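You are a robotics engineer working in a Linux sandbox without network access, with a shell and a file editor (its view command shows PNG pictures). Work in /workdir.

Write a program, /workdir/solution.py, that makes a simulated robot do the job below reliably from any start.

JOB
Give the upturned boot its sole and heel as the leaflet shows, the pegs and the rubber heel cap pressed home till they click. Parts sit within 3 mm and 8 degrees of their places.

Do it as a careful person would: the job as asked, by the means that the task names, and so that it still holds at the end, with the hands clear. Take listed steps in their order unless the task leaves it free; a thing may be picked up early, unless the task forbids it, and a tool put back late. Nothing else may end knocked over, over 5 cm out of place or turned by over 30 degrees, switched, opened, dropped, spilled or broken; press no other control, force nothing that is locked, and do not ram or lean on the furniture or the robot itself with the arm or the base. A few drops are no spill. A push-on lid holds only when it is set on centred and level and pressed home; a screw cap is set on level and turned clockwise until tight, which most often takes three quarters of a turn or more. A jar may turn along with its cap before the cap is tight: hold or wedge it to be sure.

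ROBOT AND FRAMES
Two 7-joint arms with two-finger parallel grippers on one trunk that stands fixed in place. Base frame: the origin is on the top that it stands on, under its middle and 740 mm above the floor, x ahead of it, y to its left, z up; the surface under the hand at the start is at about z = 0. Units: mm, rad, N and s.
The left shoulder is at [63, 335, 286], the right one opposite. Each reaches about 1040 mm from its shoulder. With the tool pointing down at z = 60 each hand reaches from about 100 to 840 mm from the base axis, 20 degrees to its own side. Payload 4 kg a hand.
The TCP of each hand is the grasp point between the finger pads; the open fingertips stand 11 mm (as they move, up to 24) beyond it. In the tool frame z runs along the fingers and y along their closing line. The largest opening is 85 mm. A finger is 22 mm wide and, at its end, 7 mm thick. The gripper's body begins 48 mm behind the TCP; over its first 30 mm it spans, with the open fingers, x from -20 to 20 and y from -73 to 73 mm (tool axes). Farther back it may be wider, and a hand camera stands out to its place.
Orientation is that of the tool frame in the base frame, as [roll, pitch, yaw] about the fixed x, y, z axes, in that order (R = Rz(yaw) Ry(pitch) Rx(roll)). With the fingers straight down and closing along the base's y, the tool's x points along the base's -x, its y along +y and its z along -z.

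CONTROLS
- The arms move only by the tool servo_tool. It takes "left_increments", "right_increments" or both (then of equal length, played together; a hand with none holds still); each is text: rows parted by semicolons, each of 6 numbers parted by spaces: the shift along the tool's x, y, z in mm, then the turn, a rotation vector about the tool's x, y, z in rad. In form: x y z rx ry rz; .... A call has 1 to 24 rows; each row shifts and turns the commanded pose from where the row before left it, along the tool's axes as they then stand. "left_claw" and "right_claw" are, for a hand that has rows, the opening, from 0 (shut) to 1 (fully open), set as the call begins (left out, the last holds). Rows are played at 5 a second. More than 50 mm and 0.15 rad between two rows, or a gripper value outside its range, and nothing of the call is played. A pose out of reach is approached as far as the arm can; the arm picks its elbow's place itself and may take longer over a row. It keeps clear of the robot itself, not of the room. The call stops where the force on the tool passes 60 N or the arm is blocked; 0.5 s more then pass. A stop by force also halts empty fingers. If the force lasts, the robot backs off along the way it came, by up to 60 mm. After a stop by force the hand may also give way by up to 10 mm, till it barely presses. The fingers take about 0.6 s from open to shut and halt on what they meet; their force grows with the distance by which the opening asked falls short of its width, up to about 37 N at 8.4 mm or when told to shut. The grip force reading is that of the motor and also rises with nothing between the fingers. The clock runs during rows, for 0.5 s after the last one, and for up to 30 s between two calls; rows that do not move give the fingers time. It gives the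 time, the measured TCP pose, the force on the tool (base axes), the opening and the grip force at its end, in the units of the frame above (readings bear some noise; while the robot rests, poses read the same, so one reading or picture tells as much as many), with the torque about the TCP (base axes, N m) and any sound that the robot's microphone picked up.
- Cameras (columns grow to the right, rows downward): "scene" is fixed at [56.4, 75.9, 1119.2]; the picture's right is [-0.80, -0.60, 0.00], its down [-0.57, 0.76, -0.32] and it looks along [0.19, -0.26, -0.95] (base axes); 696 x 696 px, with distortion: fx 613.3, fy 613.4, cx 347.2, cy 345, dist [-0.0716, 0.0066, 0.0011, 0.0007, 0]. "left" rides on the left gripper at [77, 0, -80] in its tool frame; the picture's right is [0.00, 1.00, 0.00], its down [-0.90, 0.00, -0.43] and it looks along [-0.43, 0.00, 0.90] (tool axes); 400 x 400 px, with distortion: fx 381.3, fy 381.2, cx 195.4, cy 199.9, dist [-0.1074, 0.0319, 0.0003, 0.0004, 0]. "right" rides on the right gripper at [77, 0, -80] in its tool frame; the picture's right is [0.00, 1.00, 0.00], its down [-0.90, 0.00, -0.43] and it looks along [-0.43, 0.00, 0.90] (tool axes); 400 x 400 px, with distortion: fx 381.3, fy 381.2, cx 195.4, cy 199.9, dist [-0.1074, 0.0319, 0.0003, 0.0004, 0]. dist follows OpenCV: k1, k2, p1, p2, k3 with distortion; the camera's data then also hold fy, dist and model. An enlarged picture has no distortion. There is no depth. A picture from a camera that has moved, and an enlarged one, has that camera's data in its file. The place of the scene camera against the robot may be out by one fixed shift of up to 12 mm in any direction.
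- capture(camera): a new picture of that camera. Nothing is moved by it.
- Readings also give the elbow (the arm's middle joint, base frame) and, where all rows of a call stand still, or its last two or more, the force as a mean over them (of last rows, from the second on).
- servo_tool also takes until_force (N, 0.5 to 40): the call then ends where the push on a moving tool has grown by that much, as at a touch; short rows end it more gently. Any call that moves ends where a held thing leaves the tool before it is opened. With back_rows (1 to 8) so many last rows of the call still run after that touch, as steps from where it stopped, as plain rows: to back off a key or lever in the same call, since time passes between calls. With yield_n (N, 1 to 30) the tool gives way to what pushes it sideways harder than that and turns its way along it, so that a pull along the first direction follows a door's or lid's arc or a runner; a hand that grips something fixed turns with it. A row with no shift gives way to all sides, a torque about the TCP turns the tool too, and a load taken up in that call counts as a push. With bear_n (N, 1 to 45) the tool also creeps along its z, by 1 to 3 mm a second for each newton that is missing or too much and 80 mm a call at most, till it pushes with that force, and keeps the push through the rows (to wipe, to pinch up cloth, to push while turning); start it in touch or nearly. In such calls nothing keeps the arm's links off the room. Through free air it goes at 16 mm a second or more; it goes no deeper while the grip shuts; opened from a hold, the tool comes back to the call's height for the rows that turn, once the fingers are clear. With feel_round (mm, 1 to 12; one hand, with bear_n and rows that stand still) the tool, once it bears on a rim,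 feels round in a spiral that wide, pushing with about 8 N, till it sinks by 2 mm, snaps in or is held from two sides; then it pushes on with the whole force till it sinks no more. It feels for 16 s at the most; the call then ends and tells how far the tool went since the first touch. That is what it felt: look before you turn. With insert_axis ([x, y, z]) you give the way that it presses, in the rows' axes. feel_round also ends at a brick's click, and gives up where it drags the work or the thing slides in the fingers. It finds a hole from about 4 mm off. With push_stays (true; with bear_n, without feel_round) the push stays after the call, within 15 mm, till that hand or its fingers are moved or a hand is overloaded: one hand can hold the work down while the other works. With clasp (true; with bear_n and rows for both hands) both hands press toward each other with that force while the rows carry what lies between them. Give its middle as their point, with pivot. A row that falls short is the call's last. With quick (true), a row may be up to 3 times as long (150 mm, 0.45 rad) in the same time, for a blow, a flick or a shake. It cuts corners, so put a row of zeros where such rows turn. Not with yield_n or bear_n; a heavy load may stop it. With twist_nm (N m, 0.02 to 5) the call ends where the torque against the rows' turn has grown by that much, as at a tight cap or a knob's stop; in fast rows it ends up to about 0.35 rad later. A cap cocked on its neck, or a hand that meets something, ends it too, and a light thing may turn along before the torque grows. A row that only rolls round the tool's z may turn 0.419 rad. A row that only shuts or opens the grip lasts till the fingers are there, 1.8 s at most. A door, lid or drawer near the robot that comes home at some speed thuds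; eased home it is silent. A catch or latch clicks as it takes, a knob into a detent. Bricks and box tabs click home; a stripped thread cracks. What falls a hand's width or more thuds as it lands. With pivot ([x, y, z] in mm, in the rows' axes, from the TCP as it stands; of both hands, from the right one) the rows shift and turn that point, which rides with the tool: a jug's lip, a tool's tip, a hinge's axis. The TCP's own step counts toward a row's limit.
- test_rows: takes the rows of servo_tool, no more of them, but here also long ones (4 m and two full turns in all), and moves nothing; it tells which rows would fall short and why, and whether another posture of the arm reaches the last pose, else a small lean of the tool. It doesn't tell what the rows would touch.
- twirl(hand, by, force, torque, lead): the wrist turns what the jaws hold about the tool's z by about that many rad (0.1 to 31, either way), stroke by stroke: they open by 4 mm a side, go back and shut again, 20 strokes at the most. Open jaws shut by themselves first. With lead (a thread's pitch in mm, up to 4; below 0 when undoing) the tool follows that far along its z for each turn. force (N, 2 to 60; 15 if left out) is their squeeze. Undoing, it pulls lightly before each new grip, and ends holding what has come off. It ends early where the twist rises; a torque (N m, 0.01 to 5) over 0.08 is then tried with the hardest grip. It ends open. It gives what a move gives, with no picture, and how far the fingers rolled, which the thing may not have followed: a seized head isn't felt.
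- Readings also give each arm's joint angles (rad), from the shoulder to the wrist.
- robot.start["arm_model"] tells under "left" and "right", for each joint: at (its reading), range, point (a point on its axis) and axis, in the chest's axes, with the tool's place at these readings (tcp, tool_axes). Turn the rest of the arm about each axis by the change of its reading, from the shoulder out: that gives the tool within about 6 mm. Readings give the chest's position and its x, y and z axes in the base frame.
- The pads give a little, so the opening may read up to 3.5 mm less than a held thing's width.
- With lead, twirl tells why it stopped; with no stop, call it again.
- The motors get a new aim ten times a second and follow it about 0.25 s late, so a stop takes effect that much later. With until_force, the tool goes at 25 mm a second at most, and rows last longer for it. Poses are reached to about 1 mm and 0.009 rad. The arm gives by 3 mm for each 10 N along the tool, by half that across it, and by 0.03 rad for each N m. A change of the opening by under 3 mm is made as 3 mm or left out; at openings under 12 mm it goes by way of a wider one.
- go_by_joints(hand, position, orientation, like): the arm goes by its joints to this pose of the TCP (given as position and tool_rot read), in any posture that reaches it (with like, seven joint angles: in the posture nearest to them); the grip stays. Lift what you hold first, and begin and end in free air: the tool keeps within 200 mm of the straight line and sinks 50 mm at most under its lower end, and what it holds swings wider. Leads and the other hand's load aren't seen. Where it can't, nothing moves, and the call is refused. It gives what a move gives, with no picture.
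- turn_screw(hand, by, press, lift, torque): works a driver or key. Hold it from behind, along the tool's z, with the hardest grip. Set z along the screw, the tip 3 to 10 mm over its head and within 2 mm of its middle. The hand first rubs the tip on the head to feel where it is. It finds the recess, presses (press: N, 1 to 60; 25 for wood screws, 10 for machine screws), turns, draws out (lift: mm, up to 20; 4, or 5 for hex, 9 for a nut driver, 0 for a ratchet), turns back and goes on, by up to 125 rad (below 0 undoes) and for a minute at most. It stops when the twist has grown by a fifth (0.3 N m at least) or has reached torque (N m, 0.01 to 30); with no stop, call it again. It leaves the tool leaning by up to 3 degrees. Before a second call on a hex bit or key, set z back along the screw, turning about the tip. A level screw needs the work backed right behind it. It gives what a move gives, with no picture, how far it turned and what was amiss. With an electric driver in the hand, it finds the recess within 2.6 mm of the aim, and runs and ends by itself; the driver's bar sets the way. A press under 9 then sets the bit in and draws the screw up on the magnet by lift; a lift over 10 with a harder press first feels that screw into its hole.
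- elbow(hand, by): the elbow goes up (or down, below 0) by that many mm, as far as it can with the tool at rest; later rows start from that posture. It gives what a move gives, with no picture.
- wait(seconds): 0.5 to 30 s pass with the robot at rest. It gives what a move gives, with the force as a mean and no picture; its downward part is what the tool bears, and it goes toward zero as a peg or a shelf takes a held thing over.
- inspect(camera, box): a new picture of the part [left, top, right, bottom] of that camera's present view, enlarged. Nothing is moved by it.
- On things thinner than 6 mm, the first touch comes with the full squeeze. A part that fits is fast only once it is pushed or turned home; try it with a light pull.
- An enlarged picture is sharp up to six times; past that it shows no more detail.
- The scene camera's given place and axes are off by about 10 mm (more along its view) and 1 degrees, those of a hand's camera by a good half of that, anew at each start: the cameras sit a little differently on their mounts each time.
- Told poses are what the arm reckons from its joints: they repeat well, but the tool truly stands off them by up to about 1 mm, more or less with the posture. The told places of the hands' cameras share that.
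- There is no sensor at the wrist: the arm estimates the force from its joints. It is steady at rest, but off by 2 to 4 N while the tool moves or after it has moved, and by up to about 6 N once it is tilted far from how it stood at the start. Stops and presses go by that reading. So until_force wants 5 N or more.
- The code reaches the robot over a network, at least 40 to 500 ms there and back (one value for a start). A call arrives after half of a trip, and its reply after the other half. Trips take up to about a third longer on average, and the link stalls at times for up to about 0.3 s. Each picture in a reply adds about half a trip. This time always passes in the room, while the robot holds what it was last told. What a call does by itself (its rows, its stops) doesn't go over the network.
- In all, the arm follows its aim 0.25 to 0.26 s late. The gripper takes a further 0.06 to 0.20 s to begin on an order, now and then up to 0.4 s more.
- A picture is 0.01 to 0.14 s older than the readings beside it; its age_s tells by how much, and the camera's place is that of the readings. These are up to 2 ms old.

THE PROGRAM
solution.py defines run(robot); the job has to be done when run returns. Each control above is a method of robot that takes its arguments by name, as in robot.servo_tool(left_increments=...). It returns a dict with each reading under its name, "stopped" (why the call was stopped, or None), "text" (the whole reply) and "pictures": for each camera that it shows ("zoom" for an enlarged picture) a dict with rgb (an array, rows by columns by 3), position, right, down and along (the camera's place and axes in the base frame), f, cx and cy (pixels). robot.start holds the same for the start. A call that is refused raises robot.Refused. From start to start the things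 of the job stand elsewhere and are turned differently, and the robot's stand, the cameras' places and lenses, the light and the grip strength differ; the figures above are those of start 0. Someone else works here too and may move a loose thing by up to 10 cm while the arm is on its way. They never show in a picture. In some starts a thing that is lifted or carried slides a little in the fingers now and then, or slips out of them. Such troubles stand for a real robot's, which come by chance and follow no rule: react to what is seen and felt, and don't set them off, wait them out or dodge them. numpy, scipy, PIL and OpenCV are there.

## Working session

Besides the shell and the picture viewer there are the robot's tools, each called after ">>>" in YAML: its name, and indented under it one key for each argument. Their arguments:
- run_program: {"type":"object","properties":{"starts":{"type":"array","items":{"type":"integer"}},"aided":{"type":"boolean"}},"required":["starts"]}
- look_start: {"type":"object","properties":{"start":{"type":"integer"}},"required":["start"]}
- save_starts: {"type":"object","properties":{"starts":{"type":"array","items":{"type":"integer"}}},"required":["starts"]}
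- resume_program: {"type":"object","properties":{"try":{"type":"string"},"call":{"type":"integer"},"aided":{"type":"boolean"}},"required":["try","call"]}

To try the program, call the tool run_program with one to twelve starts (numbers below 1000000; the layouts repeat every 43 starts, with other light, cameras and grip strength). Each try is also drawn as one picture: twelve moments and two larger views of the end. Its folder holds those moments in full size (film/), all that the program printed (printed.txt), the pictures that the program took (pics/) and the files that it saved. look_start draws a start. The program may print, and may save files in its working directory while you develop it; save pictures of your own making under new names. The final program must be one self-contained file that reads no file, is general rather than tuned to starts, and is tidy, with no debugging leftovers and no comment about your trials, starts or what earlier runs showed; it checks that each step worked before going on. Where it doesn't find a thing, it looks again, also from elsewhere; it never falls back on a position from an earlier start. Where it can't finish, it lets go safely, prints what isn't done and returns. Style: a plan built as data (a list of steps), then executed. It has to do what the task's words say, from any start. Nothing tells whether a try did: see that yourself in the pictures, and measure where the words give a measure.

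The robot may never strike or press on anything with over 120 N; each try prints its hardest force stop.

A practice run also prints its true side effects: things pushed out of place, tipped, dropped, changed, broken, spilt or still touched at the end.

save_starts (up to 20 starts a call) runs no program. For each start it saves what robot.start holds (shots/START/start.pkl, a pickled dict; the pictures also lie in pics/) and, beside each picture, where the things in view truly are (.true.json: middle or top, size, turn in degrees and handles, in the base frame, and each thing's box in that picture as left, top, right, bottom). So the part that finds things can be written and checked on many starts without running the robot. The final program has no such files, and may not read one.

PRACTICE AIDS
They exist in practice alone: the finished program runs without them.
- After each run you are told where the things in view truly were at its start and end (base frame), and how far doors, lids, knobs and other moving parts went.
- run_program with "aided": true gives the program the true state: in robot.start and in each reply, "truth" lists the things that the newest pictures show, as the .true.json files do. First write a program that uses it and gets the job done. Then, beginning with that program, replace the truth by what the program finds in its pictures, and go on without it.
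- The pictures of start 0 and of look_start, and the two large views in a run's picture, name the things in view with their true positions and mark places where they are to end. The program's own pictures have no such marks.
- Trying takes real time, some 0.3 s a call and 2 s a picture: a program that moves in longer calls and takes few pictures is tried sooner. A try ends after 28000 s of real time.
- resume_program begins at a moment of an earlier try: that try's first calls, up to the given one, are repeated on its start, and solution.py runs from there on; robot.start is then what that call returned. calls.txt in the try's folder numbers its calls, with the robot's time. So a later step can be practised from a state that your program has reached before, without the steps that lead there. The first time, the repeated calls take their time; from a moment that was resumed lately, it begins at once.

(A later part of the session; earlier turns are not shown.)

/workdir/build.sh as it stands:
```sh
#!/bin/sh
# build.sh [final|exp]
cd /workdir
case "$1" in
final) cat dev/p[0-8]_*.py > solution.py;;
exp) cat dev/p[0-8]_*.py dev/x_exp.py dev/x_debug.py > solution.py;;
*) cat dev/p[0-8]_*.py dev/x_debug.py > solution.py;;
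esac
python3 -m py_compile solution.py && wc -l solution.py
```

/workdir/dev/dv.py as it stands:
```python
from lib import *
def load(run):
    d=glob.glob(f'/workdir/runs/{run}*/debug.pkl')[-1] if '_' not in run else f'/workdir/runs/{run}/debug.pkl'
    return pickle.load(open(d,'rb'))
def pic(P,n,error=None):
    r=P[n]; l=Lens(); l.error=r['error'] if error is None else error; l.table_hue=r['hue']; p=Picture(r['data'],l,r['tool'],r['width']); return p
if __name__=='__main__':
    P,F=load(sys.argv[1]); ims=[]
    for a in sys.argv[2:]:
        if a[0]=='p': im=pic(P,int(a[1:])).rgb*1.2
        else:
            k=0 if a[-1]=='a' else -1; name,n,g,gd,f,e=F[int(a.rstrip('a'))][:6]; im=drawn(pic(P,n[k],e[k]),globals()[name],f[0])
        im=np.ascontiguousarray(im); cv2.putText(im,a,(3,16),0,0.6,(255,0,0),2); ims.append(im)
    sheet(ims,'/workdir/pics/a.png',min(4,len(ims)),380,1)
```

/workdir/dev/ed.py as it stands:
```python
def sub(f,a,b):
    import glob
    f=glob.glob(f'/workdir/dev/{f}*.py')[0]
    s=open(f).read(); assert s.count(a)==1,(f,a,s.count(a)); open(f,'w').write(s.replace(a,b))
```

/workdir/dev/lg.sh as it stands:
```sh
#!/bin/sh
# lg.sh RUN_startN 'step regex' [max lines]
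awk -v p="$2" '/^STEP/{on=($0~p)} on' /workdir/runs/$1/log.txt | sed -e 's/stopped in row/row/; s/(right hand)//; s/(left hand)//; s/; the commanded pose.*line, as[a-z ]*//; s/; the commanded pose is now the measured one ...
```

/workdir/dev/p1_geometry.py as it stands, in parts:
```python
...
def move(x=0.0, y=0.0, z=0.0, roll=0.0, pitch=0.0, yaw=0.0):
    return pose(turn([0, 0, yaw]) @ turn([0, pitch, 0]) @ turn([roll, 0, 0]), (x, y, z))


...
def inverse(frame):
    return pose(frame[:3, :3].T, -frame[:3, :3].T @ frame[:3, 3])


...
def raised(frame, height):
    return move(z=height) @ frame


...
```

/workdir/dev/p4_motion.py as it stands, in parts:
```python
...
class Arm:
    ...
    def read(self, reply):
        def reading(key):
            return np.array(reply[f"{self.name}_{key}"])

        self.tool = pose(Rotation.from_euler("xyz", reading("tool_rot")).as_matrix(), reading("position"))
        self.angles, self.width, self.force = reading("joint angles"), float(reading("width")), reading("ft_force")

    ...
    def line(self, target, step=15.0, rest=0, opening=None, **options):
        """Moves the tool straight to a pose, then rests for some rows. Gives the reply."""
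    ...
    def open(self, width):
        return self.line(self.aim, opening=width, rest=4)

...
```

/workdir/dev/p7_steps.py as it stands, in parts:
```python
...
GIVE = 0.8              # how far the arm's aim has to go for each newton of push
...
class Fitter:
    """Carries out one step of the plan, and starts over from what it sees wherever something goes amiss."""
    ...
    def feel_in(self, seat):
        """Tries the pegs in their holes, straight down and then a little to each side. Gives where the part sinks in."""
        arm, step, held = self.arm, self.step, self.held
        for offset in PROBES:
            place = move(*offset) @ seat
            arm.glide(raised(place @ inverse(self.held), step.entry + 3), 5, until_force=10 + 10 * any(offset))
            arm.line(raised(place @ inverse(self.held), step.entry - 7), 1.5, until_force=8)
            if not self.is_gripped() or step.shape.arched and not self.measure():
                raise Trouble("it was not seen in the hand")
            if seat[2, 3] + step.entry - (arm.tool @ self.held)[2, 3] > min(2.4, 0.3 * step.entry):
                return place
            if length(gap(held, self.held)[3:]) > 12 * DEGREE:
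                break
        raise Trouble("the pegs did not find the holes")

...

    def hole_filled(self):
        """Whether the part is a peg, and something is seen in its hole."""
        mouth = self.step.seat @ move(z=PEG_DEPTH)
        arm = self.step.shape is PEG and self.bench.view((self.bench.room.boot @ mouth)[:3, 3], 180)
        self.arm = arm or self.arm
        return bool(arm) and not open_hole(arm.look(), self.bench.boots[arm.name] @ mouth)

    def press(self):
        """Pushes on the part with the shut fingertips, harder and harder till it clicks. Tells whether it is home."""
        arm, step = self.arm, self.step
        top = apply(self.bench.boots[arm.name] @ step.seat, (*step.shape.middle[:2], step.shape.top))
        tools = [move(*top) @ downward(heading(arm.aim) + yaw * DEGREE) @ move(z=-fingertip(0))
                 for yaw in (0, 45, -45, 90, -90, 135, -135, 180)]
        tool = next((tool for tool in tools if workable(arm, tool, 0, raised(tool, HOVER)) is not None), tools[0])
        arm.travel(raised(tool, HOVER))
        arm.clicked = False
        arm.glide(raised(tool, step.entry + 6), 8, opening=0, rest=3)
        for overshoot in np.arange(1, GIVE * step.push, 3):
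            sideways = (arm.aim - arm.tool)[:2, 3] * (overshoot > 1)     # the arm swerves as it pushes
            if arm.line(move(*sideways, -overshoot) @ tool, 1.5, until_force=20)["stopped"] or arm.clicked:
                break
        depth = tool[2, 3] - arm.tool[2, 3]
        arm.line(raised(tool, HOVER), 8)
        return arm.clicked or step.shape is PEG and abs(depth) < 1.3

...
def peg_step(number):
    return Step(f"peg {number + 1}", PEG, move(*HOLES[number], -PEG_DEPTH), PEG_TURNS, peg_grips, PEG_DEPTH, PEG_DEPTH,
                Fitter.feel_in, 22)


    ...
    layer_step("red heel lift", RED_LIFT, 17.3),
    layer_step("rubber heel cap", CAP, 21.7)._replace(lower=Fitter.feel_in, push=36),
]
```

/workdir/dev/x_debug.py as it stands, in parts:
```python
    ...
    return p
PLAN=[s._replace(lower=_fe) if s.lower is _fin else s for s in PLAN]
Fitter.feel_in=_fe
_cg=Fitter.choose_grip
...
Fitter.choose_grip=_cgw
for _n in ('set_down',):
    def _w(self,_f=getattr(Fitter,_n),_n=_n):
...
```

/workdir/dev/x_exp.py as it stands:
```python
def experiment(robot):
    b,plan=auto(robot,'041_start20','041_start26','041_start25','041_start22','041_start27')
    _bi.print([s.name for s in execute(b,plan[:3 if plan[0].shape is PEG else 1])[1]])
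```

```bash
cd /workdir && dev/lg.sh 044_start20 'cap' 200 170 | tail -n 22; echo; dev/lg.sh 045_start25 'peg 1' 200 170 | tail -n +8 | head -70
```

```text
 grip right (12.71 0.00 22.48 | 180.00 0.00 90.00) pitch 0 cost 0.0 side 1 cpu 0.0
 r travel t639 #24 [ 348. -335.3 85. ] err [ 0.37 -0.44 0.17 -0.11 -0.07 0.05] w85.3 F[-0. -0. -1.] 
 r line t641 #25 [ 348. -335.3 85. ] err [ 0.28 -0.41 0.17 -0.11 -0.07 0.05] w56.3 F[ 0. -1. -1.] {'opening': 56.0} 
 fit2 CAP p[20, 21] (349.70 -323.74 16.75 | 0.09 0.11 -101.56) sup 0.95 moved [ 0.23 -0.36 -0.78 0.42 0.84 0.02]
 r line t644 #27 [ 347.1 -336.3 63.2] err [-0.1 -0.14 -0.1 -0.32 -0.09 0.01] w56.3 F[-2. 0. -0.] {'until_force': 15.0} 
 r line t646 #28 [ 347.1 -336.2 39.2] err [-0.27 -0.27 0.5 -0.32 -0.09 0.01] w56.3 F[-0. -2. 0.] {'until_force': 8.0} 
 r line t648 #29 [ 347.1 -336.2 39.2] err [ 0.02 0.18 0.2 -0.15 -0.09 -0.05] w45.2 F[-1. -1. 0.] {'opening': 27.0} 
 r line t650 #30 [ 347.1 -336.2 84.2] err [ 0.05 0.27 -0.1 -0.15 -0.09 -0.05] w45.2 F[-1. 1. -1.] 
 fit3 None p[22] (349.75 -324.47 61.52 | -0.48 0.38 -101.63) sup 0.96 moved [ 0.65 0.23 -0.58 -0.57 0.27 -0.07]
 r travel t654 #32 [316.7 113.7 212.3] err [-0.86 -0.11 -0.01 -0.02 0.04 -0.08] w45.2 F[-1. -1. -1.] 
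 fit4 None p[23] (318.56 126.02 188.49 | -0.65 -0.12 -89.70) sup 0.93 moved [-0.08 2.53 -0.93 -0.68 -0.11 0.24]
 r line t656 #34 [313.9 113.6 196.2] err [ 0.57 -0.01 0.01 -0.12 -0.19 -0.26] w46.7 F[-2. 1. -2.] {'until_force': 10.0} 
 r line t659 #35 [313.9 113.6 186.2] err [-0.46 -0.19 -3.41 -0.07 0.04 0.14] w46.7 F[-3. -1. -0.] {'until_force': 8.0} row 7 : FORCE
 depth 3.6
 r line t660 #36 [313.9 113.6 189.6] err [-0.13 -0.11 0.1 -0.07 0.04 0.14] w56.0 F[-2. -0. 0.] {'opening': 56.0} 
 r line t662 #37 [313.9 113.6 234.6] err [-0.03 0.19 0.3 0.04 0.04 0.2 ] w56.0 F[-0. -0. -2.] 
 r travel t663 #38 [316.6 113.1 240.6] err [-0.19 -0.16 -0.15 0.09 -0.17 0.03] w56.0 F[-1. -0. -2.] 
 r line t665 #39 [316.6 113.1 206.4] err [ 0.21 0.04 -0.05 0.09 -0.11 0.03] w0.0 F[ 0. 2. -1.] {'opening': 0.0} 
 r line t668 #40 [316.6 113.1 194.6] err [ 0.11 -0.06 -3.25 0.21 0. 0.03] w0.0 F[-0. -2. 6.] {'until_force': 20.0} 
 r line t669 #41 [316.5 113.1 191.6] err [ 0.22 -0.32 -6.15 0.21 0. 0.03] w0.0 F[-2. -3. 11.] {'until_force': 20.0} 
 r line t670 #42 [316.4 112.8 188.6] err [ 0.03 -0.38 -8.15 0.32 0. 0.03] w0.0 F[-1. -5. 13.] {'until_force': 20.0} heard: snap
 r line t672 #43 [316.6 113.1 240.6] err [-0.39 0.34 -0.05 0.21 -0.11 0.03] w0.0 F[-2. 1. -2.] 

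 r line t149 #12 [191. -32.9 94. ] err [ 0.19 0.03 0.25 -0.02 -0.05 -0.19] w15.3 F[ 1. -0. -1.] {'opening': 15.0} 
 fit2 PEG p[8] (190.92 -31.80 3.85 | -0.24 -0.27 110.54) sup 1.00 moved [ 0.18 -0.18 -0.1 -0.2 0.33 0. ]
 r line t151 #14 [190.8 -32.2 73. ] err [ 0.01 0.26 0.45 0.36 0.04 -0.18] w15.3 F[-1. -0. -1.] {'until_force': 15.0} 
 r line t153 #15 [190.8 -32.1 49. ] err [-0.24 0.53 0.05 -0.04 0.27 -0.18] w15.3 F[ 1. -0. -1.] {'until_force': 8.0} 
 r line t155 #16 [190.8 -32.1 49. ] err [-0.24 0.53 -0.05 -0.04 0.27 -0.18] w5.6 F[ 1. -0. -1.] {'opening': 0.0} 
 r line t157 #17 [190.8 -32.1 94. ] err [ 0.63 0.03 -0.64 -0.04 0.27 -0.18] w5.6 F[ 0. -0. -1.] 
 fit3 PEG p[9] (190.91 -31.28 49.64 | -0.26 -0.09 110.54) sup 1.00 moved [-0.43 0.08 0.19 -0.02 0.18 0. ]
 r travel t161 #20 [305.6 103.4 207.8] err [0.45 0.35 0.54 0.1 0.13 0.01] w5.6 F[-1. 0. -1.] 
 fit4 PEG p[10] (305.66 104.09 162.28 | 0.10 -0.29 90.03) sup 0.93 moved [ 0.22 0.22 -0.06 0.12 -0.13 -0. ]
 r line t163 #22 [305.8 103.3 190.9] err [-0.11 -0.02 -0.2 0.28 0.02 -0.1 ] w5.6 F[ 0. -1. -1.] {'until_force': 10.0} 
 r line t165 #23 [305.8 103.3 180.9] err [ 1.06 -0.43 -4.79 0.28 0.02 -0.1 ] w5.6 F[-0. -1. 2.] {'until_force': 8.0} row 7 : FORCE
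 r line t166 #24 [307.2 103.3 190.9] err [-0.33 0.47 1. 0.28 0.02 0.02] w5.6 F[-0. -1. -0.] {'until_force': 20.0} 
 r line t168 #25 [307.2 103.3 180.9] err [ 0.91 -0.72 -3.7 0.45 0.25 -0.1 ] w5.6 F[-1. -2. 7.] {'until_force': 8.0} 
 depth 3.3
>>> peg 1: probe [1.4 0. ]
 r line t171 #26 [307.2 103.3 180.9] err [ 0.84 -0.65 -3.7 0.45 0.25 -0.1 ] w14.8 F[ 0. -2. 0.] {'opening': 15.0} 
 r line t172 #27 [307.2 103.3 225.9] err [-0.18 0.05 0.1 0.1 0.02 -0.1 ] w14.8 F[-1. -0. -1.] 
 r travel t173 #28 [305.3 103.6 238.8] err [ 0.39 -0.42 -0.22 0.02 0.4 -0.1 ] w14.8 F[-0. -0. -1.] 
 r line t175 #29 [305.3 103.6 207.8] err [ 0.03 -0.07 0.18 0.32 -0. -0.04] w0.0 F[-0. 1. 0.] {'opening': 0.0} 
 r line t177 #30 [305.3 103.6 192.8] err [ 0.17 -0.07 0.08 0.21 -0.11 -0.04] w0.0 F[ 0. 0. -0.] {'until_force': 20.0} 
 r line t179 #31 [305.3 103.5 189.8] err [ 0.2 -0.14 -0.52 0.21 -0.11 -0.04] w0.0 F[-1. -0. -0.] {'until_force': 20.0} 
 r line t180 #32 [305.3 103.4 186.8] err [ 0.23 0.07 0.08 0.21 -0.11 -0.04] w0.0 F[-0. -0. 0.] {'until_force': 20.0} 
 r line t181 #33 [305.1 103.5 183.8] err [ 0.34 0.21 0.48 0.21 -0.11 -0.04] w0.0 F[-1. 0. 0.] {'until_force': 20.0} 
 r line t182 #34 [304.9 103.5 180.8] err [ 0.3 -0.08 -0.02 0.21 -0.11 -0.04] w0.0 F[-1. 0. -0.] {'until_force': 20.0} 
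 r line t184 #35 [305.2 103.4 177.8] err [-0.17 -0.36 0.68 0.21 -0.11 -0.04] w0.0 F[-1. -1. -1.] {'until_force': 20.0} 
 r line t186 #36 [305.3 103.6 238.8] err [-0.04 0.56 0.48 0.32 -0. -0.04] w0.0 F[ 1. -1. -1.] 
>>> peg 1: attempt returned False
 r travel t189 #37 [ 320.7 -260. 330. ] err [-0.43 0.07 0.4 0.21 -0. -0.01] w0.0 F[ 1. 1. -1.] 
 l travel t193 #38 [293.4 127.3 213.8] err [-0.09 0.58 0.03 0.25 0.11 0.2 ] w85.3 F[ 2. 0. -2.] 
 l travel t196 #40 [304.3 103.9 238.5] err [-0.05 -0.12 -0.09 -0.32 0.23 -0.01] w85.3 F[ 1. -0. -2.] 
 l line t198 #41 [304.3 103.9 207.5] err [-0. -0.21 0.41 -0.09 -0.17 -0.13] w0.0 F[ 1. -1. -0.] {'opening': 0.0} 
 l line t200 #42 [304.3 103.9 192.5] err [ 0.32 -0.37 0.21 -0.09 -0.29 -0.13] w0.0 F[-0. -0. -1.] {'until_force': 20.0} 
 l line t202 #43 [303.8 104. 189.5] err [ 0.07 -0.15 0.11 -0.09 -0.29 -0.13] w0.0 F[ 0. -0. -2.] {'until_force': 20.0} 
 l line t203 #44 [304.2 103.9 186.5] err [ 0.47 -0.24 -0.29 -0.09 -0.17 -0.13] w0.0 F[ 0. -0. -1.] {'until_force': 20.0} 
 l line t204 #45 [303.9 104.2 183.5] err [-0.01 -0.03 0.61 -0.09 -0.17 -0.13] w0.0 F[ 1. -0. -2.] {'until_force': 20.0} 
 l line t205 #46 [304.3 103.9 180.5] err [ 0.52 -0.16 0.01 -0.09 -0.17 -0.13] w0.0 F[ 1. -0. -2.] {'until_force': 20.0} 
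 l line t206 #47 [303.9 104.3 177.5] err [ 0.65 -0.99 -0.19 -0.09 -0.17 -0.13] w0.0 F[ 1. -0. -1.] {'until_force': 20.0} 
 l line t209 #48 [304.3 103.9 238.5] err [ 0.39 -0.1 0.21 -0.03 0. -0.01] w0.0 F[ 0. 1. -2.] 
 l travel t211 #49 [294.9 124.8 251.8] err [-0.41 0.14 0.21 0.1 -0.12 -0.17] w0.0 F[ 1. 0. -2.] 
 l line t213 #50 [294.9 124.8 251.8] err [-0.39 0.19 0.43 0.07 -0.12 -0.12] w85.3 F[ 1. 1. -1.] {'opening': 85.0} 
 r travel t216 #52 [ 427. -428.3 660. ] err [ 0.09 0.09 -0.32 0.08 -0.01 0.01] w0.0 F[-2. 0. -2.] 
 l travel t219 #53 [207.4 -48.3 173.4] err [-0.24 0.16 0.6 0. -0.06 -0.1 ] w85.3 F[ 2. 0. -1.] 
 fit5 PEG_BLOCK p[13] (203.63 -69.59 -0.28 | 0.00 0.08 110.32) sup 0.99 moved [ 1.2 0.08 -0.28 0. 0.08 2.32]
 fit6 PEG_BLOCK p[14] (203.65 -69.37 -0.57 | -0.13 0.67 110.34) sup 0.99 moved [ 0.36 -0.06 -0.29 -0.13 0.59 0.02]
 grip left (-0.00 -0.00 45.10 | 180.00 0.00 180.00) pitch 0 cost 0.0 side 1 cpu 1.1
 l travel t224 #56 [203.1 -68.4 93.5] err [ 0.23 0.48 0.13 -0.04 -0.04 -0.04] w85.3 F[-0. 0. -1.] 
 l line t226 #57 [203.1 -68.4 93.5] err [ 0.04 0.41 0.13 -0.04 0.02 -0.04] w14.8 F[ 0. 0. -1.] {'opening': 15.0} 
 fit7 PEG p[15] (203.82 -69.81 3.31 | -0.15 0.60 110.34) sup 0.95 moved [-0.54 -0.01 -0.13 -0.02 -0.07 -0. ]
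 l line t228 #59 [203.4 -69.2 72.4] err [-0.1 0.28 0.6 -0.06 0.03 -0.04] w14.8 F[-1. 0. -1.] {'until_force': 15.0} 
 l line t230 #60 [203.5 -69.4 48.4] err [ 0.22 0.23 0.21 -0.06 0.03 -0.04] w14.8 F[-0. 1. -1.] {'until_force': 8.0} 
 l line t232 #61 [203.5 -69.4 48.4] err [ 0.26 0.14 0.21 -0.06 0.03 -0.04] w6.0 F[ 0. 1. -1.] {'opening': 0.0} 
 l line t233 #62 [203.5 -69.4 93.4] err [ 0.06 0.39 -0.39 -0.06 0.09 -0.04] w6.0 F[ 0. -0. -2.] 
 fit8 PEG p[16] (202.53 -69.19 49.30 | -0.17 0.46 110.35) sup 1.00 moved [ 0.81 0.75 0.41 -0.02 -0.2 0.01]
 l travel t237 #65 [305.4 103.6 207.1] err [-0. 0.06 0.2 -0.24 0.06 -0.11] w6.0 F[-1. -0. -1.] 
 fit9 PEG p[17] (304.46 104.17 162.48 | -0.03 0.02 134.91) sup 1.00 moved [ 0.13 -0.46 0.07 -0.27 -0.04 -0.02]
 l line t239 #67 [305.3 103.3 190. ] err [-0.46 0.52 -1.27 -0.03 0.02 -0.03] w6.0 F[-1. -1. 2.] {'until_force': 10.0} 
 l line t241 #68 [305.3 103.3 180. ] err [ 0.85 2.53 -7.05 -0.55 0.24 0.2 ] w6.0 F[-2. -2. 0.] {'until_force': 8.0} row 7 : FORCE: snap
 l line t242 #69 [306.7 103.3 190. ] err [ 0.17 2.97 1.35 -0.49 0.02 -0.14] w6.0 F[-2. -3. -2.] {'until_force': 20.0} 
 l line t243 #70 [306.7 103.3 190. ] err [-0.25 1.29 -0.36 -0.37 0.07 0.26] w6.4 F[-6. -6. -2.] {'until_force': 20.0} 
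 l line t244 #71 [306.7 103.3 180. ] err [ 1.29 2.41 -10.15 -0.15 0.47 0.38] w6.0 F[-1. -1. -1.] {'until_force': 8.0} row 4 : FORCE
 l line t245 #72 [303.9 103.3 190. ] err [ 1.17 1.43 -0.35 -0.09 0.47 0.38] w6.0 F[-0. 1. -2.] {'until_force': 20.0} 
 l line t247 #73 [303.9 103.3 180. ] err [ 1.42 2.25 -7.85 -0.09 0.36 0.37] w6.0 F[-0. 0. -1.] {'until_force': 8.0} row 6 : FORCE
 l line t248 #74 [306. 102.1 190. ] err [ 0.03 1.84 0.14 -0.15 0.36 0.37] w6.0 F[-2. -2. -1.] {'until_force': 20.0} 
 l line t250 #75 [306. 102.1 180. ] err [ 1.55 2.24 -7.75 -0.09 0.36 0.37] w6.0 F[-0. 1. -1.] {'until_force': 8.0} row 6 : FORCE
 l line t251 #76 [304.6 104.5 190. ] err [ 2.31 2.28 0.06 -0.26 0.64 0.49] w6.0 F[ 0. -4. -2.] {'until_force': 20.0} 
 l line t252 #77 [304.6 104.5 190. ] err [ 0.26 1.65 -0.56 -0.14 0.13 0.09] w6.0 F[-1. -4. -1.] {'until_force': 20.0} 
 l line t253 #78 [304.6 104.5 180. ] err [ 0.72 2.69 -8.15 -0.37 0.42 0.2 ] w6.0 F[-1. -2. 1.] {'until_force': 8.0} row 7 : FORCE
 l line t254 #79 [304.6 102.1 190. ] err [ 0.94 2.19 0.75 -0.14 0.36 0.2 ] w6.0 F[ 0. -0. -1.] {'until_force': 20.0} 
 l line t255 #80 [304.6 102.1 190. ] err [-0.54 0.72 -0.77 -0.03 -0.15 -0.32] w6.0 F[-1. -1. -0.] {'until_force': 20.0} 
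 l line t257 #81 [304.6 102.1 180. ] err [ 0.63 0.9 -8.26 -0.03 -0.09 -0.32] w6.0 F[-1. -2. -0.] {'until_force': 8.0} row 6 : FORCE
```

```bash
cd /workdir/dev && python3 dv2.py 045_start25:4 045_start25:p11 045_start25:p12 045_start25:9 && cat dv2.py | head -30
```

```text
from dv import *
# dv2.py run:fit run:pN ...  (brightened)
ims=[]; cache={}
for a in sys.argv[1:]:
    run,k=a.split(':'); P,F=cache.setdefault(run,None) or load(run); cache[run]=(P,F)
    if k[0]=='p': im=pic(P,int(k[1:])).rgb*1.2
    else:
        name,n,g,gd,f,e=F[int(k)][:6]; p=pic(P,n[-1],e[-1]); p.rgb=255*(p.rgb/255)**0.6; im=drawn(p,globals()[name or 'OUTSOLE'],f[0])
    im=np.ascontiguousarray(im); cv2.putText(im,a[4:],(3,16),0,0.5,(255,0,0),1); ims.append(im)
sheet(ims,'/workdir/pics/a.png',min(4,len(ims)),380,1)
```

View /workdir/pics/a.png

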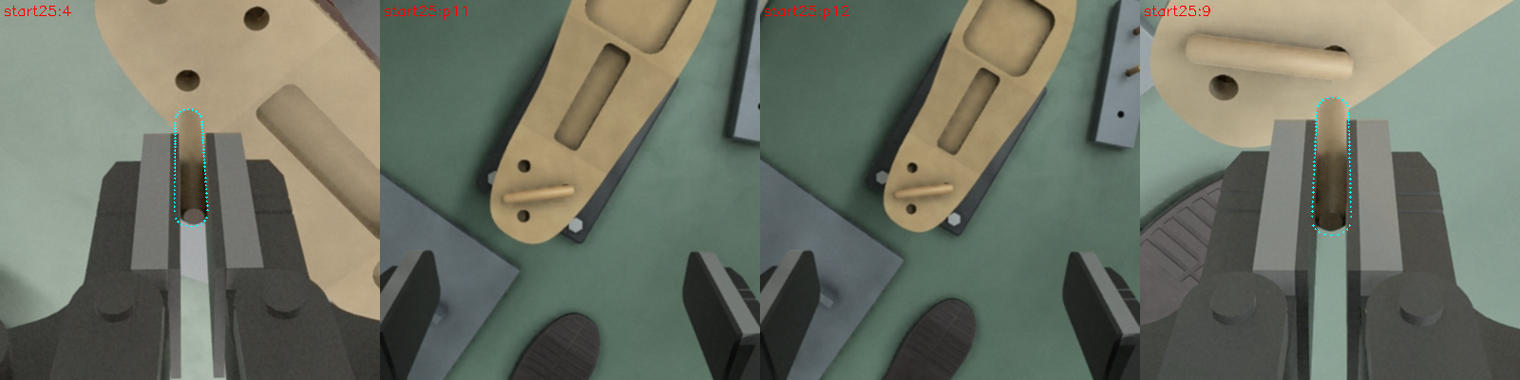

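```bash
cd /workdir && for r in 041_start25 041_start37; do echo == $r; dev/lg.sh $r 'peg [12]' 400 150 | grep -E -B1 -A3 "depth" | head -16; done; for r in runs/041_* runs/038_*; do echo -n "$(basename $r): "; awk '/^STEP/{on=($0~/peg/)} on' $r/log.txt | grep -A1 "  depth" | grep -v "^--" | sed -E 's/.*err \[ *([^]]*)\].*F\[([^]]*)\](.*)/\1 F\2\3/; s/\{.*\}//; s/stopped in row ([0-9]+).*asked/STOP\1/; s/; the comm.*(heard)/ \1/; s/; the comm.*//' | awk '{if($1=="depth") printf "| d%s ",$2; else printf "(%s %s %s) %s ",$1,$2,$3,($0~/snap/?"S":"-")}' | cut -c1-200; echo; done
```

```text
== 041_start25
 r line t166 #66 [307.3 103.9 180.8] err [ 1.36 -1.08 -3.62 0.14 0.23 0.25] w5.6 F[-2. -1. 7.] {'until_force': 8.0} 
 depth 3.4
>>> peg 1: probe [1.4 0. ]
 r line t169 #67 [307.3 103.9 167.8] err [ 5.16 -1.35 -10.19 0.14 0.97 0.26] w5.6 F[-0. 2. 15.] {'until_force': 15.0} 
 r line t171 #68 [307.3 103.9 167.8] err [ 5.11 -1.44 -10.29 0.27 0.97 0.25] w14.8 F[ 1. -2. -0.] {'opening': 15.0} 
--
 l line t224 #97 [305.6 103.2 180.6] err [ 0.16 0.1 -3.35 0.07 0.18 -0.07] w5.6 F[0. 2. 7.] {'until_force': 8.0} 
 depth 3.7
 l line t227 #98 [305.6 103.2 167.6] err [ 2.58 0.09 -5.83 -0.04 0.47 -0.07] w5.6 F[ 1. -0. 9.] {'until_force': 15.0} heard: snap
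 l line t229 #99 [305.6 103.2 167.6] err [ 2.51 0.02 -5.83 -0.04 0.58 -0.07] w14.8 F[ 1. 1. -1.] {'opening': 15.0} 
 l line t230 #100 [305.6 103.2 212.6] err [ 0.35 -0.25 -0.74 -0.11 0.07 -0.07] w14.8 F[-0. 1. -2.] 
--
 l line t257 #118 [329.2 103.6 180.1] err [ 0.95 -0.35 -4.43 0.05 0.09 -0.09] w6.0 F[0. 2. 7.] {'until_force': 8.0} 
 depth 2.6
 l line t259 #119 [329.2 103.6 167.1] err [ 3.37 0.08 -7.32 -0.01 0.6 -0.03] w6.0 F[ 1. 0. 12.] {'until_force': 15.0} 
 l line t262 #120 [329.2 103.6 167.1] err [ 3.37 0.08 -7.72 -0.01 0.72 -0.03] w14.8 F[ 0. 2. -1.] {'opening': 15.0} 
== 041_start37
 r line t156 #63 [304.9 103.2 180.4] err [ 0.39 0.21 -3.84 -0.04 0.13 -0.04] w5.4 F[ 1. -1. 7.] {'until_force': 8.0} 
 depth 3.2
 r line t159 #64 [304.9 103.2 167.4] err [ 3.42 0.05 -9.85 -0.04 0.82 -0.15] w5.4 F[ 2. 2. 14.] {'until_force': 15.0} 
 r line t161 #65 [304.9 103.2 167.4] err [ 3.5 0. -9.95 -0.04 0.82 -0.1 ] w15.0 F[ 1. 0. -0.] {'opening': 15.0} 
 r line t162 #66 [304.9 103.2 212.4] err [-0.14 -0.5 -1.04 -0.15 0.02 -0.03] w15.0 F[ 1. 0. -2.] 
--
 l line t215 #96 [307.7 102.3 179.5] err [ 0.7 0.16 -4.32 -0.14 0.28 0.14] w5.4 F[1. 2. 1.] {'until_force': 8.0} row 7 : FORCE
 depth 2.7
>>> peg 1: probe [1.4 0. ]
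 l line t219 #97 [307.7 102.3 166.5] err [ 3.24 0.46 -6.12 -0.03 0.85 0.14] w5.4 F[-0. 2. -0.] {'until_force': 15.0} row 12 : FORCE: snap
 l line t220 #98 [307.7 102.3 172.6] err [ 3.25 0.46 -0.3 -0.03 0.85 0.14] w15.0 F[-1. 3. 0.] {'opening': 15.0} 
--
 l line t249 #117 [330.4 102.9 180. ] err [ 0.66 0.02 -4.1 -0.05 0.16 0.07] w6.1 F[2. 2. 1.] {'until_force': 8.0} row 7 : FORCE
 depth 2.9
 l line t252 #118 [330.4 102.9 167. ] err [ 3.16 -0.06 -6.87 -0.05 0.79 0.06] w6.1 F[ 2. -0. 15.] {'until_force': 15.0} 
 l line t254 #119 [330.4 102.9 167. ] err [ 3.23 -0.14 -7.27 -0.05 0.79 0.12] w15.0 F[1. 1. 1.] {'opening': 15.1} 
041_start13: | d4.2 (1.35 -0.05 -10.22) S | d3.4 (>>> peg 2:) - | d3.9 (-5.54 -0.33 -9.82) S 

041_start18: | d2.6 (2.75 0.11 -6.9) S | d3.2 (>>> peg 2:) - | d2.9 (8.01 0.36 -1.69) S 

041_start20: | d3.0 (3. 0.23 -7.7) S | d3.2 (3.21 0.31 -7.04) S | d2.6 (0.36 -0.16 -6.5) S 

041_start22: | d2.7 (1.27 -0.08 -10.69) S | d3.2 (0.25 -0.26 -9.57) S | d2.7 (-0.74 -0.04 -10.78) S 

041_start24: | d3.6 (1.86 -0.18 -5.17) S | d3.6 (2.15 0.1 -5.64) S | d3.0 (1.98 -0.03 -5.68) S 

041_start25: | d3.4 (>>> peg 1:) - | d3.7 (2.58 0.09 -5.83) S | d2.6 (3.37 0.08 -7.32) - | d3.3 (>>> peg 2:) - 

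041_start26: | d3.2 (-1.37 0.17 -10.56) S | d3.8 (-0.04 0.15 -10.89) S | d3.6 (1.82 -0.23 -8.9) S 

041_start27: | d3.9 (1.51 0.75 -9.05) S | d3.2 (>>> peg 2:) - | d2.7 (-6.39 -0.23 -10.27) S 

041_start36: | d2.8 (-0.44 -0.17 -10.46) S | d4.1 (1.46 0.12 -8.4) S | d3.3 (8.81 -0.86 0.98) S 

041_start37: | d3.2 (3.42 0.05 -9.85) - | d2.7 (>>> peg 1:) - | d2.9 (3.16 -0.06 -6.87) - | d4.1 (6.74 0.91 0.95) - 

041_start5: | d3.7 (2.24 -0.05 -8.9) S | d3.2 (2.8 -0.07 -7.74) S | d3.2 (2.64 0.29 -8.52) S 

041_start7: | d2.7 (-0.1 0.21 -9.19) S | d3.9 (1.2 -0.5 -10.7) S | d3.0 (1.53 0.3 -10.81) S 

038_start1: 
038_start10: 
038_start11: 
038_start14: 
038_start15: 
038_start3: 
038_start6: 
038_start8: 
```

```bash
cd /workdir && for r in runs/041_* runs/038_* runs/045*; do awk '/^STEP/{on=($0~/peg/)} on' $r/log.txt | grep -B4 "probe" | grep "until_force': 8" | sed -E "s/.*line (t[0-9]+).*err \[ *([^]]*)\].*F\[([^]]*)\](.*)/$(basename $r) \1 \2 F\3 \4/; s/\{.*\}//" | cut -c1-110; done; echo; for r in runs/041_*; do awk '/^STEP/{on=($0~/lift|midsole/)} on' $r/log.txt | grep -B4 "probe" | grep "until_force': 8" | sed -E "s/.*line (t[0-9]+).*err \[ *([^]]*)\].*F\[([^]]*)\](.*)/$(basename $r) \1 \2 F\3 \4/; s/\{.*\}//" | cut -c1-110; done
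```

```text
041_start13 t200 -0.39  0.95 -5.43 -0.03  0.13 -0.16 F-1. -2.  1.   stopped in row 7 (left hand): the force on
041_start13 t203 0.89 -0.75 -3.64  0.19  0.35 -0.16 F-1.  0. -1.   stopped in row 7 (left hand): the force on 
041_start18 t203 -0.56 -0.15 -4.64  0.12 -0.02  0.16 F-2. -0.  3.   stopped in row 7 (right hand): the force o
041_start18 t206 -1.04 -0.64 -3.64  0.25  0.16  0.22 F-4.  0.  8.    
041_start25 t163 0.75 -0.14 -4.92  0.33  0.06 -0.15 F-1. -1.  1.   stopped in row 7 (right hand): the force on
041_start25 t166 1.36 -1.08 -3.62  0.14  0.23  0.25 F-2. -1.  7.    
041_start25 t833 4.12  0.12 -2.69 -0.07  0.17  0.04 F-1.  1. -0.   stopped in row 7 (left hand): the force on 
041_start25 t836 3.03 -0.38 -1.98 -0.01  0.17  0.04 F-1.  0. -2.   stopped in row 7 (left hand): the force on 
041_start27 t236 -0.09 -0.49 -4.74 -0.   -0.08  0.12 F-0.  0.  2.   stopped in row 7 (left hand): the force on
041_start27 t240 1.05  0.09 -3.83 -0.23  0.15  0.12 F-0. -1.  8.    
041_start37 t212 0.99 -0.54 -6.22  0.03  0.34  0.14 F2. 1. 1.   stopped in row 7 (left hand): the force on the
041_start37 t215 0.7   0.16 -4.32 -0.14  0.28  0.14 F1. 2. 1.   stopped in row 7 (left hand): the force on the
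038_start10 t254 0.26 -1.07 -5.13 -0.03  0.2  -0.04 F-1.  1.  1.   stopped in row 7 (right hand): the force on
038_start10 t258 0.83  1.06 -4.42 -0.21  0.08  0.08 F0. 2. 1.   stopped in row 7 (right hand): the force on th
038_start11 t162 -0.55  0.5  -4.65  0.29 -0.02  0.2  F-0. -0.  2.   stopped in row 7 (right hand): the force o
038_start11 t165 -1.1  -0.94 -3.65  0.    0.09  0.2  F 1.  0. -1.   stopped in row 7 (right hand): the force o
038_start14 t180 -0.09 -0.87 -4.55 -0.22  0.18 -0.11 F1. 2. 1.   stopped in row 7 (left hand): the force on th
038_start14 t183 -0.09 -0.07 -4.05 -0.29  0.18 -0.11 F1. 0. 2.   stopped in row 7 (left hand): the force on th
045_start25 t165 1.06 -0.43 -4.79  0.28  0.02 -0.1  F-0. -1.  2.   stopped in row 7 (right hand): the force on
045_start25 t168 0.91 -0.72 -3.7   0.45  0.25 -0.1  F-1. -2.  7.    

041_start20 t390 -0.53  0.02 -0.75  0.02  0.07 -0.15 F-0.  2.  1.    
041_start24 t370 0.53 0.75 0.59 0.1  0.3  0.01 F-1. -0.  1.    
041_start5 t340 -0.1   0.1  -0.41 -0.14 -0.35 -0.04 F-0.  0.  1.    
041_start7 t740 -0.31  0.18  0.23  0.05  0.07  0.05 F 0.  2. -1.    
```

```bash
cd /workdir/dev && cat > /tmp/e1.py <<'EOF'
from ed import *
sub('p7','> min(2.4, 0.3 * step.entry):','> (1.6 if step.push else 2.4):')
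sub('p7','''    def hole_filled(self):''','''    def bear_down(self, tool, force):
        """Aims ever further under a pose of the tool till the part clicks, making up for how the arm swerves."""
        arm = self.arm
        for overshoot in np.arange(1, GIVE * force, 2.4):
            swerve = (arm.tool - arm.aim)[:2, 3] * (overshoot > 1)
            if arm.clicked or arm.line(move(*-swerve, -overshoot) @ tool, 1.2, until_force=20)["stopped"]:
                break

    def plant(self, seat):
        """Pushes the part home, as hard as the grip bears. If it has not clicked, eases off before it is let go."""
        arm, tool = self.arm, self.feel_in(seat) @ inverse(self.held)
        self.bear_down(tool, 17)
        if not arm.clicked:
            arm.line(raised(tool, arm.tool[2, 3] - tool[2, 3]), 2, rest=2)

    def hole_filled(self):''')
sub('p7','''        for overshoot in np.arange(1, GIVE * step.push, 3):
            sideways = (arm.aim - arm.tool)[:2, 3] * (overshoot > 1)     # the arm swerves as it pushes
            if arm.line(move(*sideways, -overshoot) @ tool, 1.5, until_force=20)["stopped"] or arm.clicked:
                break
''','''        self.bear_down(tool, step.push)
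''')
sub('p7','Fitter.feel_in, 22','Fitter.plant, 22')
sub('p7','lower=Fitter.feel_in','lower=Fitter.plant')
s=open('x_debug.py').read()
s=s.replace("PLAN=[s._replace(lower=_fe) if s.lower is _fin else s for s in PLAN]\n","").replace("('set_down',)","('set_down','press')")
open('x_debug.py','w').write(s)
EOF
PYTHONPATH=. python3 /tmp/e1.py && cd .. && sed -i "s/'041_start27')/'041_start27','041_start37')/" dev/x_exp.py && ./build.sh exp
```

```text
1833 solution.py
```

>>> resume_program:
  try: "041_start25"
  call: 46

```text
start 25: the program ran to its end; ended at 480 s after 215 calls; force stops 0; side effects: none; picture: runs/046_start25/film.png
truly, at the start (base frame, mm): leather midsole middle [492.0, 392.0, 12.0], turned 146.0 degrees; rubber outsole middle [226.0, 302.0, 6.0], turned -94.0 degrees; brown heel lift middle [477.0, -296.0, 19.0], turned -93.0 degrees; cream heel lift middle [485.0, -127.0, 19.0], turned -93.0 degrees; red heel lift middle [481.0, -212.0, 19.0], turned -93.0 degrees; steel shank middle [386.0, -123.0, 19.0], turned -93.0 degrees; cork filler middle [382.0, -208.0, 19.0], turned -93.0 degrees; rubber heel cap middle [377.0, -293.0, 21.0], turned -93.0 degrees; leaflet middle [641.0, 67.0, 133.0], turned -90.0 degrees; heel board middle [427.0, -210.0, 9.0], turned -93.0 degrees
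truly, at the end (base frame, mm): leather midsole middle [492.0, 392.0, 12.0], turned 146.0 degrees; rubber outsole middle [226.0, 302.0, 6.0], turned -94.0 degrees; brown heel lift middle [477.0, -296.0, 19.0], turned -93.0 degrees; cream heel lift middle [485.0, -127.0, 19.0], turned -93.0 degrees; red heel lift middle [481.0, -212.0, 19.0], turned -93.0 degrees; steel shank middle [386.0, -123.0, 19.0], turned -93.0 degrees; cork filler middle [382.0, -208.0, 19.0], turned -93.0 degrees; beech peg middle [305.0, 104.0, 152.0], turned -90.0 degrees; beech peg middle [329.0, 104.0, 152.0], turned -89.0 degrees; beech peg middle [318.0, 126.0, 153.0], turned -73.0 degrees; rubber heel cap middle [377.0, -293.0, 21.0], turned -93.0 degrees; sole board middle [412.0, 305.0, 14.0], turned -95.0 degrees; peg block middle [205.0, -69.0, 8.0], turned -70.0 degrees; leaflet middle [641.0, 67.0, 133.0], turned -90.0 degrees; heel board middle [427.0, -210.0, 9.0], turned -93.0 degrees
041_start25 peg 1 1.3
[]
peg 2: press @217 | peg 3: probe [-1.4  0. ] @269 | peg 3: press @281x2 | refused @354x2
```

>>> resume_program:
  try: "041_start37"
  call: 46

```text
start 37: the program ran to its end; ended at 288 s after 100 calls; force stops 0; side effects: none; picture: runs/047_start37/film.png
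truly, at the start (base frame, mm): leather midsole middle [487.0, 73.0, 5.0], turned 93.0 degrees; rubber outsole middle [123.0, 156.0, 9.0], turned -132.0 degrees; brown heel lift middle [452.0, -318.0, 19.0], turned -89.0 degrees; cream heel lift middle [450.0, -148.0, 19.0], turned -89.0 degrees; red heel lift middle [451.0, -233.0, 19.0], turned -89.0 degrees; steel shank middle [350.0, -150.0, 19.0], turned -89.0 degrees; cork filler middle [351.0, -235.0, 19.0], turned -89.0 degrees; beech peg middle [217.0, -71.0, 21.0], turned -103.0 degrees; beech peg middle [208.0, -110.0, 21.0], turned -103.0 degrees; beech peg middle [199.0, -149.0, 21.0], turned -103.0 degrees; rubber heel cap middle [352.0, -320.0, 21.0], turned -89.0 degrees; leaflet middle [641.0, 67.0, 133.0], turned -90.0 degrees; heel board middle [396.0, -235.0, 9.0], turned -89.0 degrees
truly, at the end (base frame, mm): leather midsole middle [487.0, 73.0, 5.0], turned 93.0 degrees; rubber outsole middle [123.0, 156.0, 9.0], turned -132.0 degrees; brown heel lift middle [452.0, -318.0, 19.0], turned -89.0 degrees; cream heel lift middle [450.0, -148.0, 19.0], turned -89.0 degrees; red heel lift middle [451.0, -233.0, 19.0], turned -89.0 degrees; steel shank middle [350.0, -150.0, 19.0], turned -89.0 degrees; cork filler middle [351.0, -235.0, 19.0], turned -89.0 degrees; beech peg middle [305.0, 104.0, 152.0], turned -78.0 degrees; beech peg middle [329.0, 104.0, 153.0], turned -85.0 degrees; beech peg middle [317.0, 126.0, 152.0], turned -77.0 degrees; rubber heel cap middle [352.0, -320.0, 21.0], turned -89.0 degrees; sole board middle [267.0, 349.0, 14.0], turned -79.0 degrees; peg block middle [208.0, -110.0, 8.0], turned -103.0 degrees; leaflet middle [641.0, 67.0, 133.0], turned -90.0 degrees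; heel board middle [396.0, -235.0, 9.0], turned -89.0 degrees
041_start37 peg 1 0.5
[]
peg 1: the right hand stop in row 6: LEFT; the commanded pose is @150 | peg 1: press @206
```

```bash
cd /workdir && for r in 046_start25 047_start37; do echo == $r; dev/lg.sh $r 'peg' 400 150 | grep -E -B1 -A7 "depth" | grep -v travel | cut -c1-150| head -36; done
```

```text
== 046_start25
 r line t166 #23 [305.7 104.1 180.8] err [ 0.55 -0.03 -4.81 0.16 -0.11 -0.21] w5.6 F[ 1. -1. 1.] {'until_force': 8.0} row 7 : FORCE
 depth 2.2
 r line t168 #24 [305.7 104.1 178.8] err [ 0.98 0.12 -4.81 0.21 0.18 -0.21] w5.6 F[ 1. -1. 9.] {'until_force': 20.0} 
 r line t169 #25 [304.9 103.4 176.4] err [ 2.23 0.21 -6.11 0.22 0.58 -0.21] w5.6 F[ 2. 0. 10.] {'until_force': 20.0} 
 r line t170 #26 [304. 102.6 174. ] err [ 2.28 0.22 -6.61 0.22 0.52 -0.21] w5.6 F[ 1. 0. 10.] {'until_force': 20.0} 
 r line t171 #27 [303.9 102.6 171.6] err [ 1.69 0.3 -5.91 0.1 0.29 -0.21] w5.6 F[ 0. -0. 11.] {'until_force': 20.0} 
 r line t173 #28 [304.3 103.1 169.2] err [ 1.52 0.24 -6.51 0.1 0.4 -0.21] w5.6 F[ 0. -0. 12.] {'until_force': 20.0} 
 r line t174 #29 [304.5 103.1 166.8] err [ 1.64 0.16 -3.91 0.1 0.29 -0.21] w5.6 F[0. 0. 8.] {'until_force': 20.0} heard: snap
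 r line t176 #30 [304.5 103.1 166.8] err [ 1.64 0.16 -3.91 0.1 0.29 -0.21] w14.8 F[ 0. -0. 0.] {'opening': 15.0} 
--
 r line t206 #48 [330.1 103.7 180.6] err [ 0.59 -0.4 -4.07 0.13 0.31 0.1 ] w5.6 F[2. 0. 5.] {'until_force': 8.0} 
 depth 2.9
 r line t207 #49 [330.1 103.7 178.6] err [ 0.87 -0.26 -4.87 0.18 0.08 -0.07] w5.6 F[ 0. -1. 8.] {'until_force': 20.0} 
 r line t208 #50 [329.7 102.9 176.2] err [ 1.73 -0.52 -6.37 0.13 0.31 0.04] w5.6 F[ 1. -0. 10.] {'until_force': 20.0} 
 r line t209 #51 [329.2 102.1 173.8] err [ 2.23 -0.71 -7.27 0.13 0.48 0.04] w5.6 F[ 2. 0. 10.] {'until_force': 20.0} 
 r line t210 #52 [329. 101.6 171.4] err [ 2.31 -1.04 -7.27 0.13 0.48 0.04] w5.6 F[ 2. 0. 10.] {'until_force': 20.0} 
 r line t212 #53 [329.2 101.4 169. ] err [ 2.31 -1.02 -7.37 0.3 0.48 -0.02] w5.6 F[ 0. 1. 11.] {'until_force': 20.0} 
 r line t213 #54 [329.2 101.4 166.6] err [ 2.39 -1.21 -7.77 0.24 0.36 -0.02] w5.6 F[ 1. 1. 12.] {'until_force': 20.0} 
 r line t215 #55 [330.1 103.7 174.4] err [ 0.57 -0.26 -0.7 0. -0.09 0.04] w5.6 F[ 1. 0. -0.] 
--
 r line t269 #89 [316.3 125.3 181. ] err [ 0.68 0.64 -4.38 0.06 0.24 0. ] w5.6 F[ 1. -2. 6.] {'until_force': 8.0} 
 depth 2.6
>>> peg 3: probe [-1.4 0. ]
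 r line t270 #90 [316.3 125.3 179. ] err [ 1.19 0.61 -5.08 0.06 0.36 0. ] w5.6 F[ 1. -0. 7.] {'until_force': 20.0} 
 r line t272 #91 [315.5 124.3 176.6] err [ 2.02 0.99 -6.89 -0. 0.64 -0.05] w5.6 F[1. 0. 8.] {'until_force': 20.0} 
 r line t273 #92 [314.9 123.5 174.2] err [ 2.09 1.57 -7.18 -0. 0.64 -0.05] w5.6 F[ 1. -0. 9.] {'until_force': 20.0} 
 r line t274 #93 [314.3 123.6 171.8] err [ 2.23 2.01 -6.98 -0.23 0.64 0.06] w5.6 F[ 2. -0. 8.] {'until_force': 20.0} 
 r line t275 #94 [313.9 123.6 169.4] err [ 1.93 2.37 -7.38 -0.35 0.53 0.06] w5.6 F[ 3. -1. 9.] {'until_force': 20.0} 
 r line t276 #95 [313.6 124. 167. ] err [ 1.92 2.66 -7.67 -0.35 0.41 0.18] w5.6 F[ 3. -1. 10.] {'until_force': 20.0} 
--
 l line t375 #155 [337.3 137.5 165.8] err [ 3.59 0.08 -1. -0.1 0.14 0.16] w6.0 F[ 1. 0. -1.] {'until_force': 8.0} row 7 : FORCE
 depth 3.2
 l line t376 #156 [337.3 137.5 163.8] err [ 3.79 -0.01 -1.03 -0.14 0.6 0.29] w6.0 F[ 1. 2. 10.] {'until_force': 20.0} 
 l line t378 #157 [337.6 137.7 161.4] err [ 3.99 -0.08 -0.2 -0.13 0.71 0.31] w6.0 F[1. 1. 9.] {'until_force': 20.0} 
 l line t379 #158 [338.3 138.1 159. ] err [ 4.73 -0.34 -0.8 -0.14 0.71 0.29] w6.0 F[2. 2. 9.] {'until_force': 20.0} 
 l line t380 #159 [337.9 138.2 156.6] err [ 4.66 -0.2 -0.98 -0.08 0.71 0.29] w6.0 F[ 2. 1. 10.] {'until_force': 20.0} 
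== 047_start37
 l line t193 #40 [306.5 103.3 176.2] err [ 0.55 0.21 -4.45 -0.31 -0.01 -0.22] w6.1 F[-0. 2. 2.] {'until_force': 8.0} row 7 : FORCE
 depth 2.5
 l line t195 #41 [306.5 103.3 174.2] err [ 1.26 0.35 -3.85 -0.18 0.16 -0.22] w6.1 F[-0. 1. 10.] {'until_force': 20.0} 
 l line t196 #42 [305.9 104.5 171.8] err [ 2.8 0.57 -4.65 -0.31 0.39 -0.11] w6.1 F[-0. -1. 11.] {'until_force': 20.0} 
 l line t198 #43 [304.9 105.7 169.4] err [ 2.7 0.45 -4.35 -0.36 0.39 -0.11] w6.1 F[-1. -2. 11.] {'until_force': 20.0} 
 l line t199 #44 [304.9 105.6 167. ] err [ 1.91 0.46 -5.15 -0.36 0.45 -0.11] w6.1 F[-1. -2. 11.] {'until_force': 20.0} 
 l line t200 #45 [305.5 105. 164.6] err [ 1.67 0.76 -4.55 -0.31 0.27 -0.11] w6.1 F[-1. -0. 12.] {'until_force': 20.0} 
 l line t201 #46 [305.9 105.1 162.2] err [ 1.44 0.92 -4.95 -0.18 0.27 -0.05] w6.1 F[-2. -2. 14.] {'until_force': 20.0} 
 l line t203 #47 [306.5 103.3 167.1] err [-0.09 0.3 -0. 0.05 -0.01 -0.05] w6.1 F[-1. 2. 4.] 
--
 l line t242 #72 [330.4 102.9 179.6] err [ 0.8 -0.17 -5.08 -0.03 -0.1 0.04] w6.1 F[2. 4. 3.] {'until_force': 8.0} row 7 : FORCE
 depth 1.9
 l line t244 #73 [330.4 102.9 177.6] err [ 1.15 0.05 -4.18 0.09 0.25 0.04] w6.1 F[ 0. 4. 10.] {'until_force': 20.0} 
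 l line t245 #74 [329.6 103.8 175.2] err [ 1.95 -0.13 -4.28 0.03 0.3 0.04] w6.1 F[ 1. 2. 11.] {'until_force': 20.0} 
 l line t247 #75 [328.9 104.2 172.8] err [ 1.69 -0.25 -2.38 0.09 0.3 0.04] w6.1 F[3. 1. 5.] {'until_force': 20.0} heard: snap
 l line t249 #76 [328.9 104.2 172.8] err [ 1.69 -0.25 -2.18 0.09 0.3 0.04] w15.0 F[ 1. 1. -1.] {'opening': 15.1} 
 l line t250 #77 [328.9 104.2 217.8] err [-0.58 -0.13 0.32 0.03 0.02 0.04] w15.0 F[ 0. 2. -1.] 
STEP peg 3 call 77
--
 l line t277 #95 [318.6 125.3 179.9] err [ 0.84 -0.15 -4.01 0.23 -0.03 0.15] w6.1 F[-2. 2. 9.] {'until_force': 8.0} 
 depth 3.0
 l line t278 #96 [318.6 125.3 177.9] err [ 1.09 0.28 -4.51 0.17 0.14 0.15] w6.1 F[-1. 1. 10.] {'until_force': 20.0} 
 l line t279 #97 [317.8 126. 175.5] err [ 2.04 0.17 -4.7 0.11 0.37 0.2 ] w6.1 F[-1. -1. 11.] {'until_force': 20.0} 
 l line t280 #98 [317. 126.4 173.1] err [ 2.2 0.28 -5.8 0.11 0.37 0.2 ] w6.1 F[-1. 2. 10.] {'until_force': 20.0} 
 l line t282 #99 [316.9 126.6 170.7] err [ 2.39 0.26 -5.8 0.11 0.26 0.26] w6.1 F[-1. 1. 10.] {'until_force': 20.0} 
 l line t283 #100 [316.7 126.7 168.3] err [ 2.09 0.4 -5.5 0.23 0.37 0.15] w6.1 F[ 1. 2. 11.] {'until_force': 20.0} 
 l line t284 #101 [317. 126.6 165.9] err [ 1.88 0.71 -3.51 0.23 0.37 0.15] w6.1 F[-0. 2. 7.] {'until_force': 20.0} heard: snap
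 l line t286 #102 [317. 126.6 165.9] err [ 1.88 0.71 -3.51 0.23 0.37 0.15] w15.0 F[-2. 3. -0.] {'opening': 15.1} 
```

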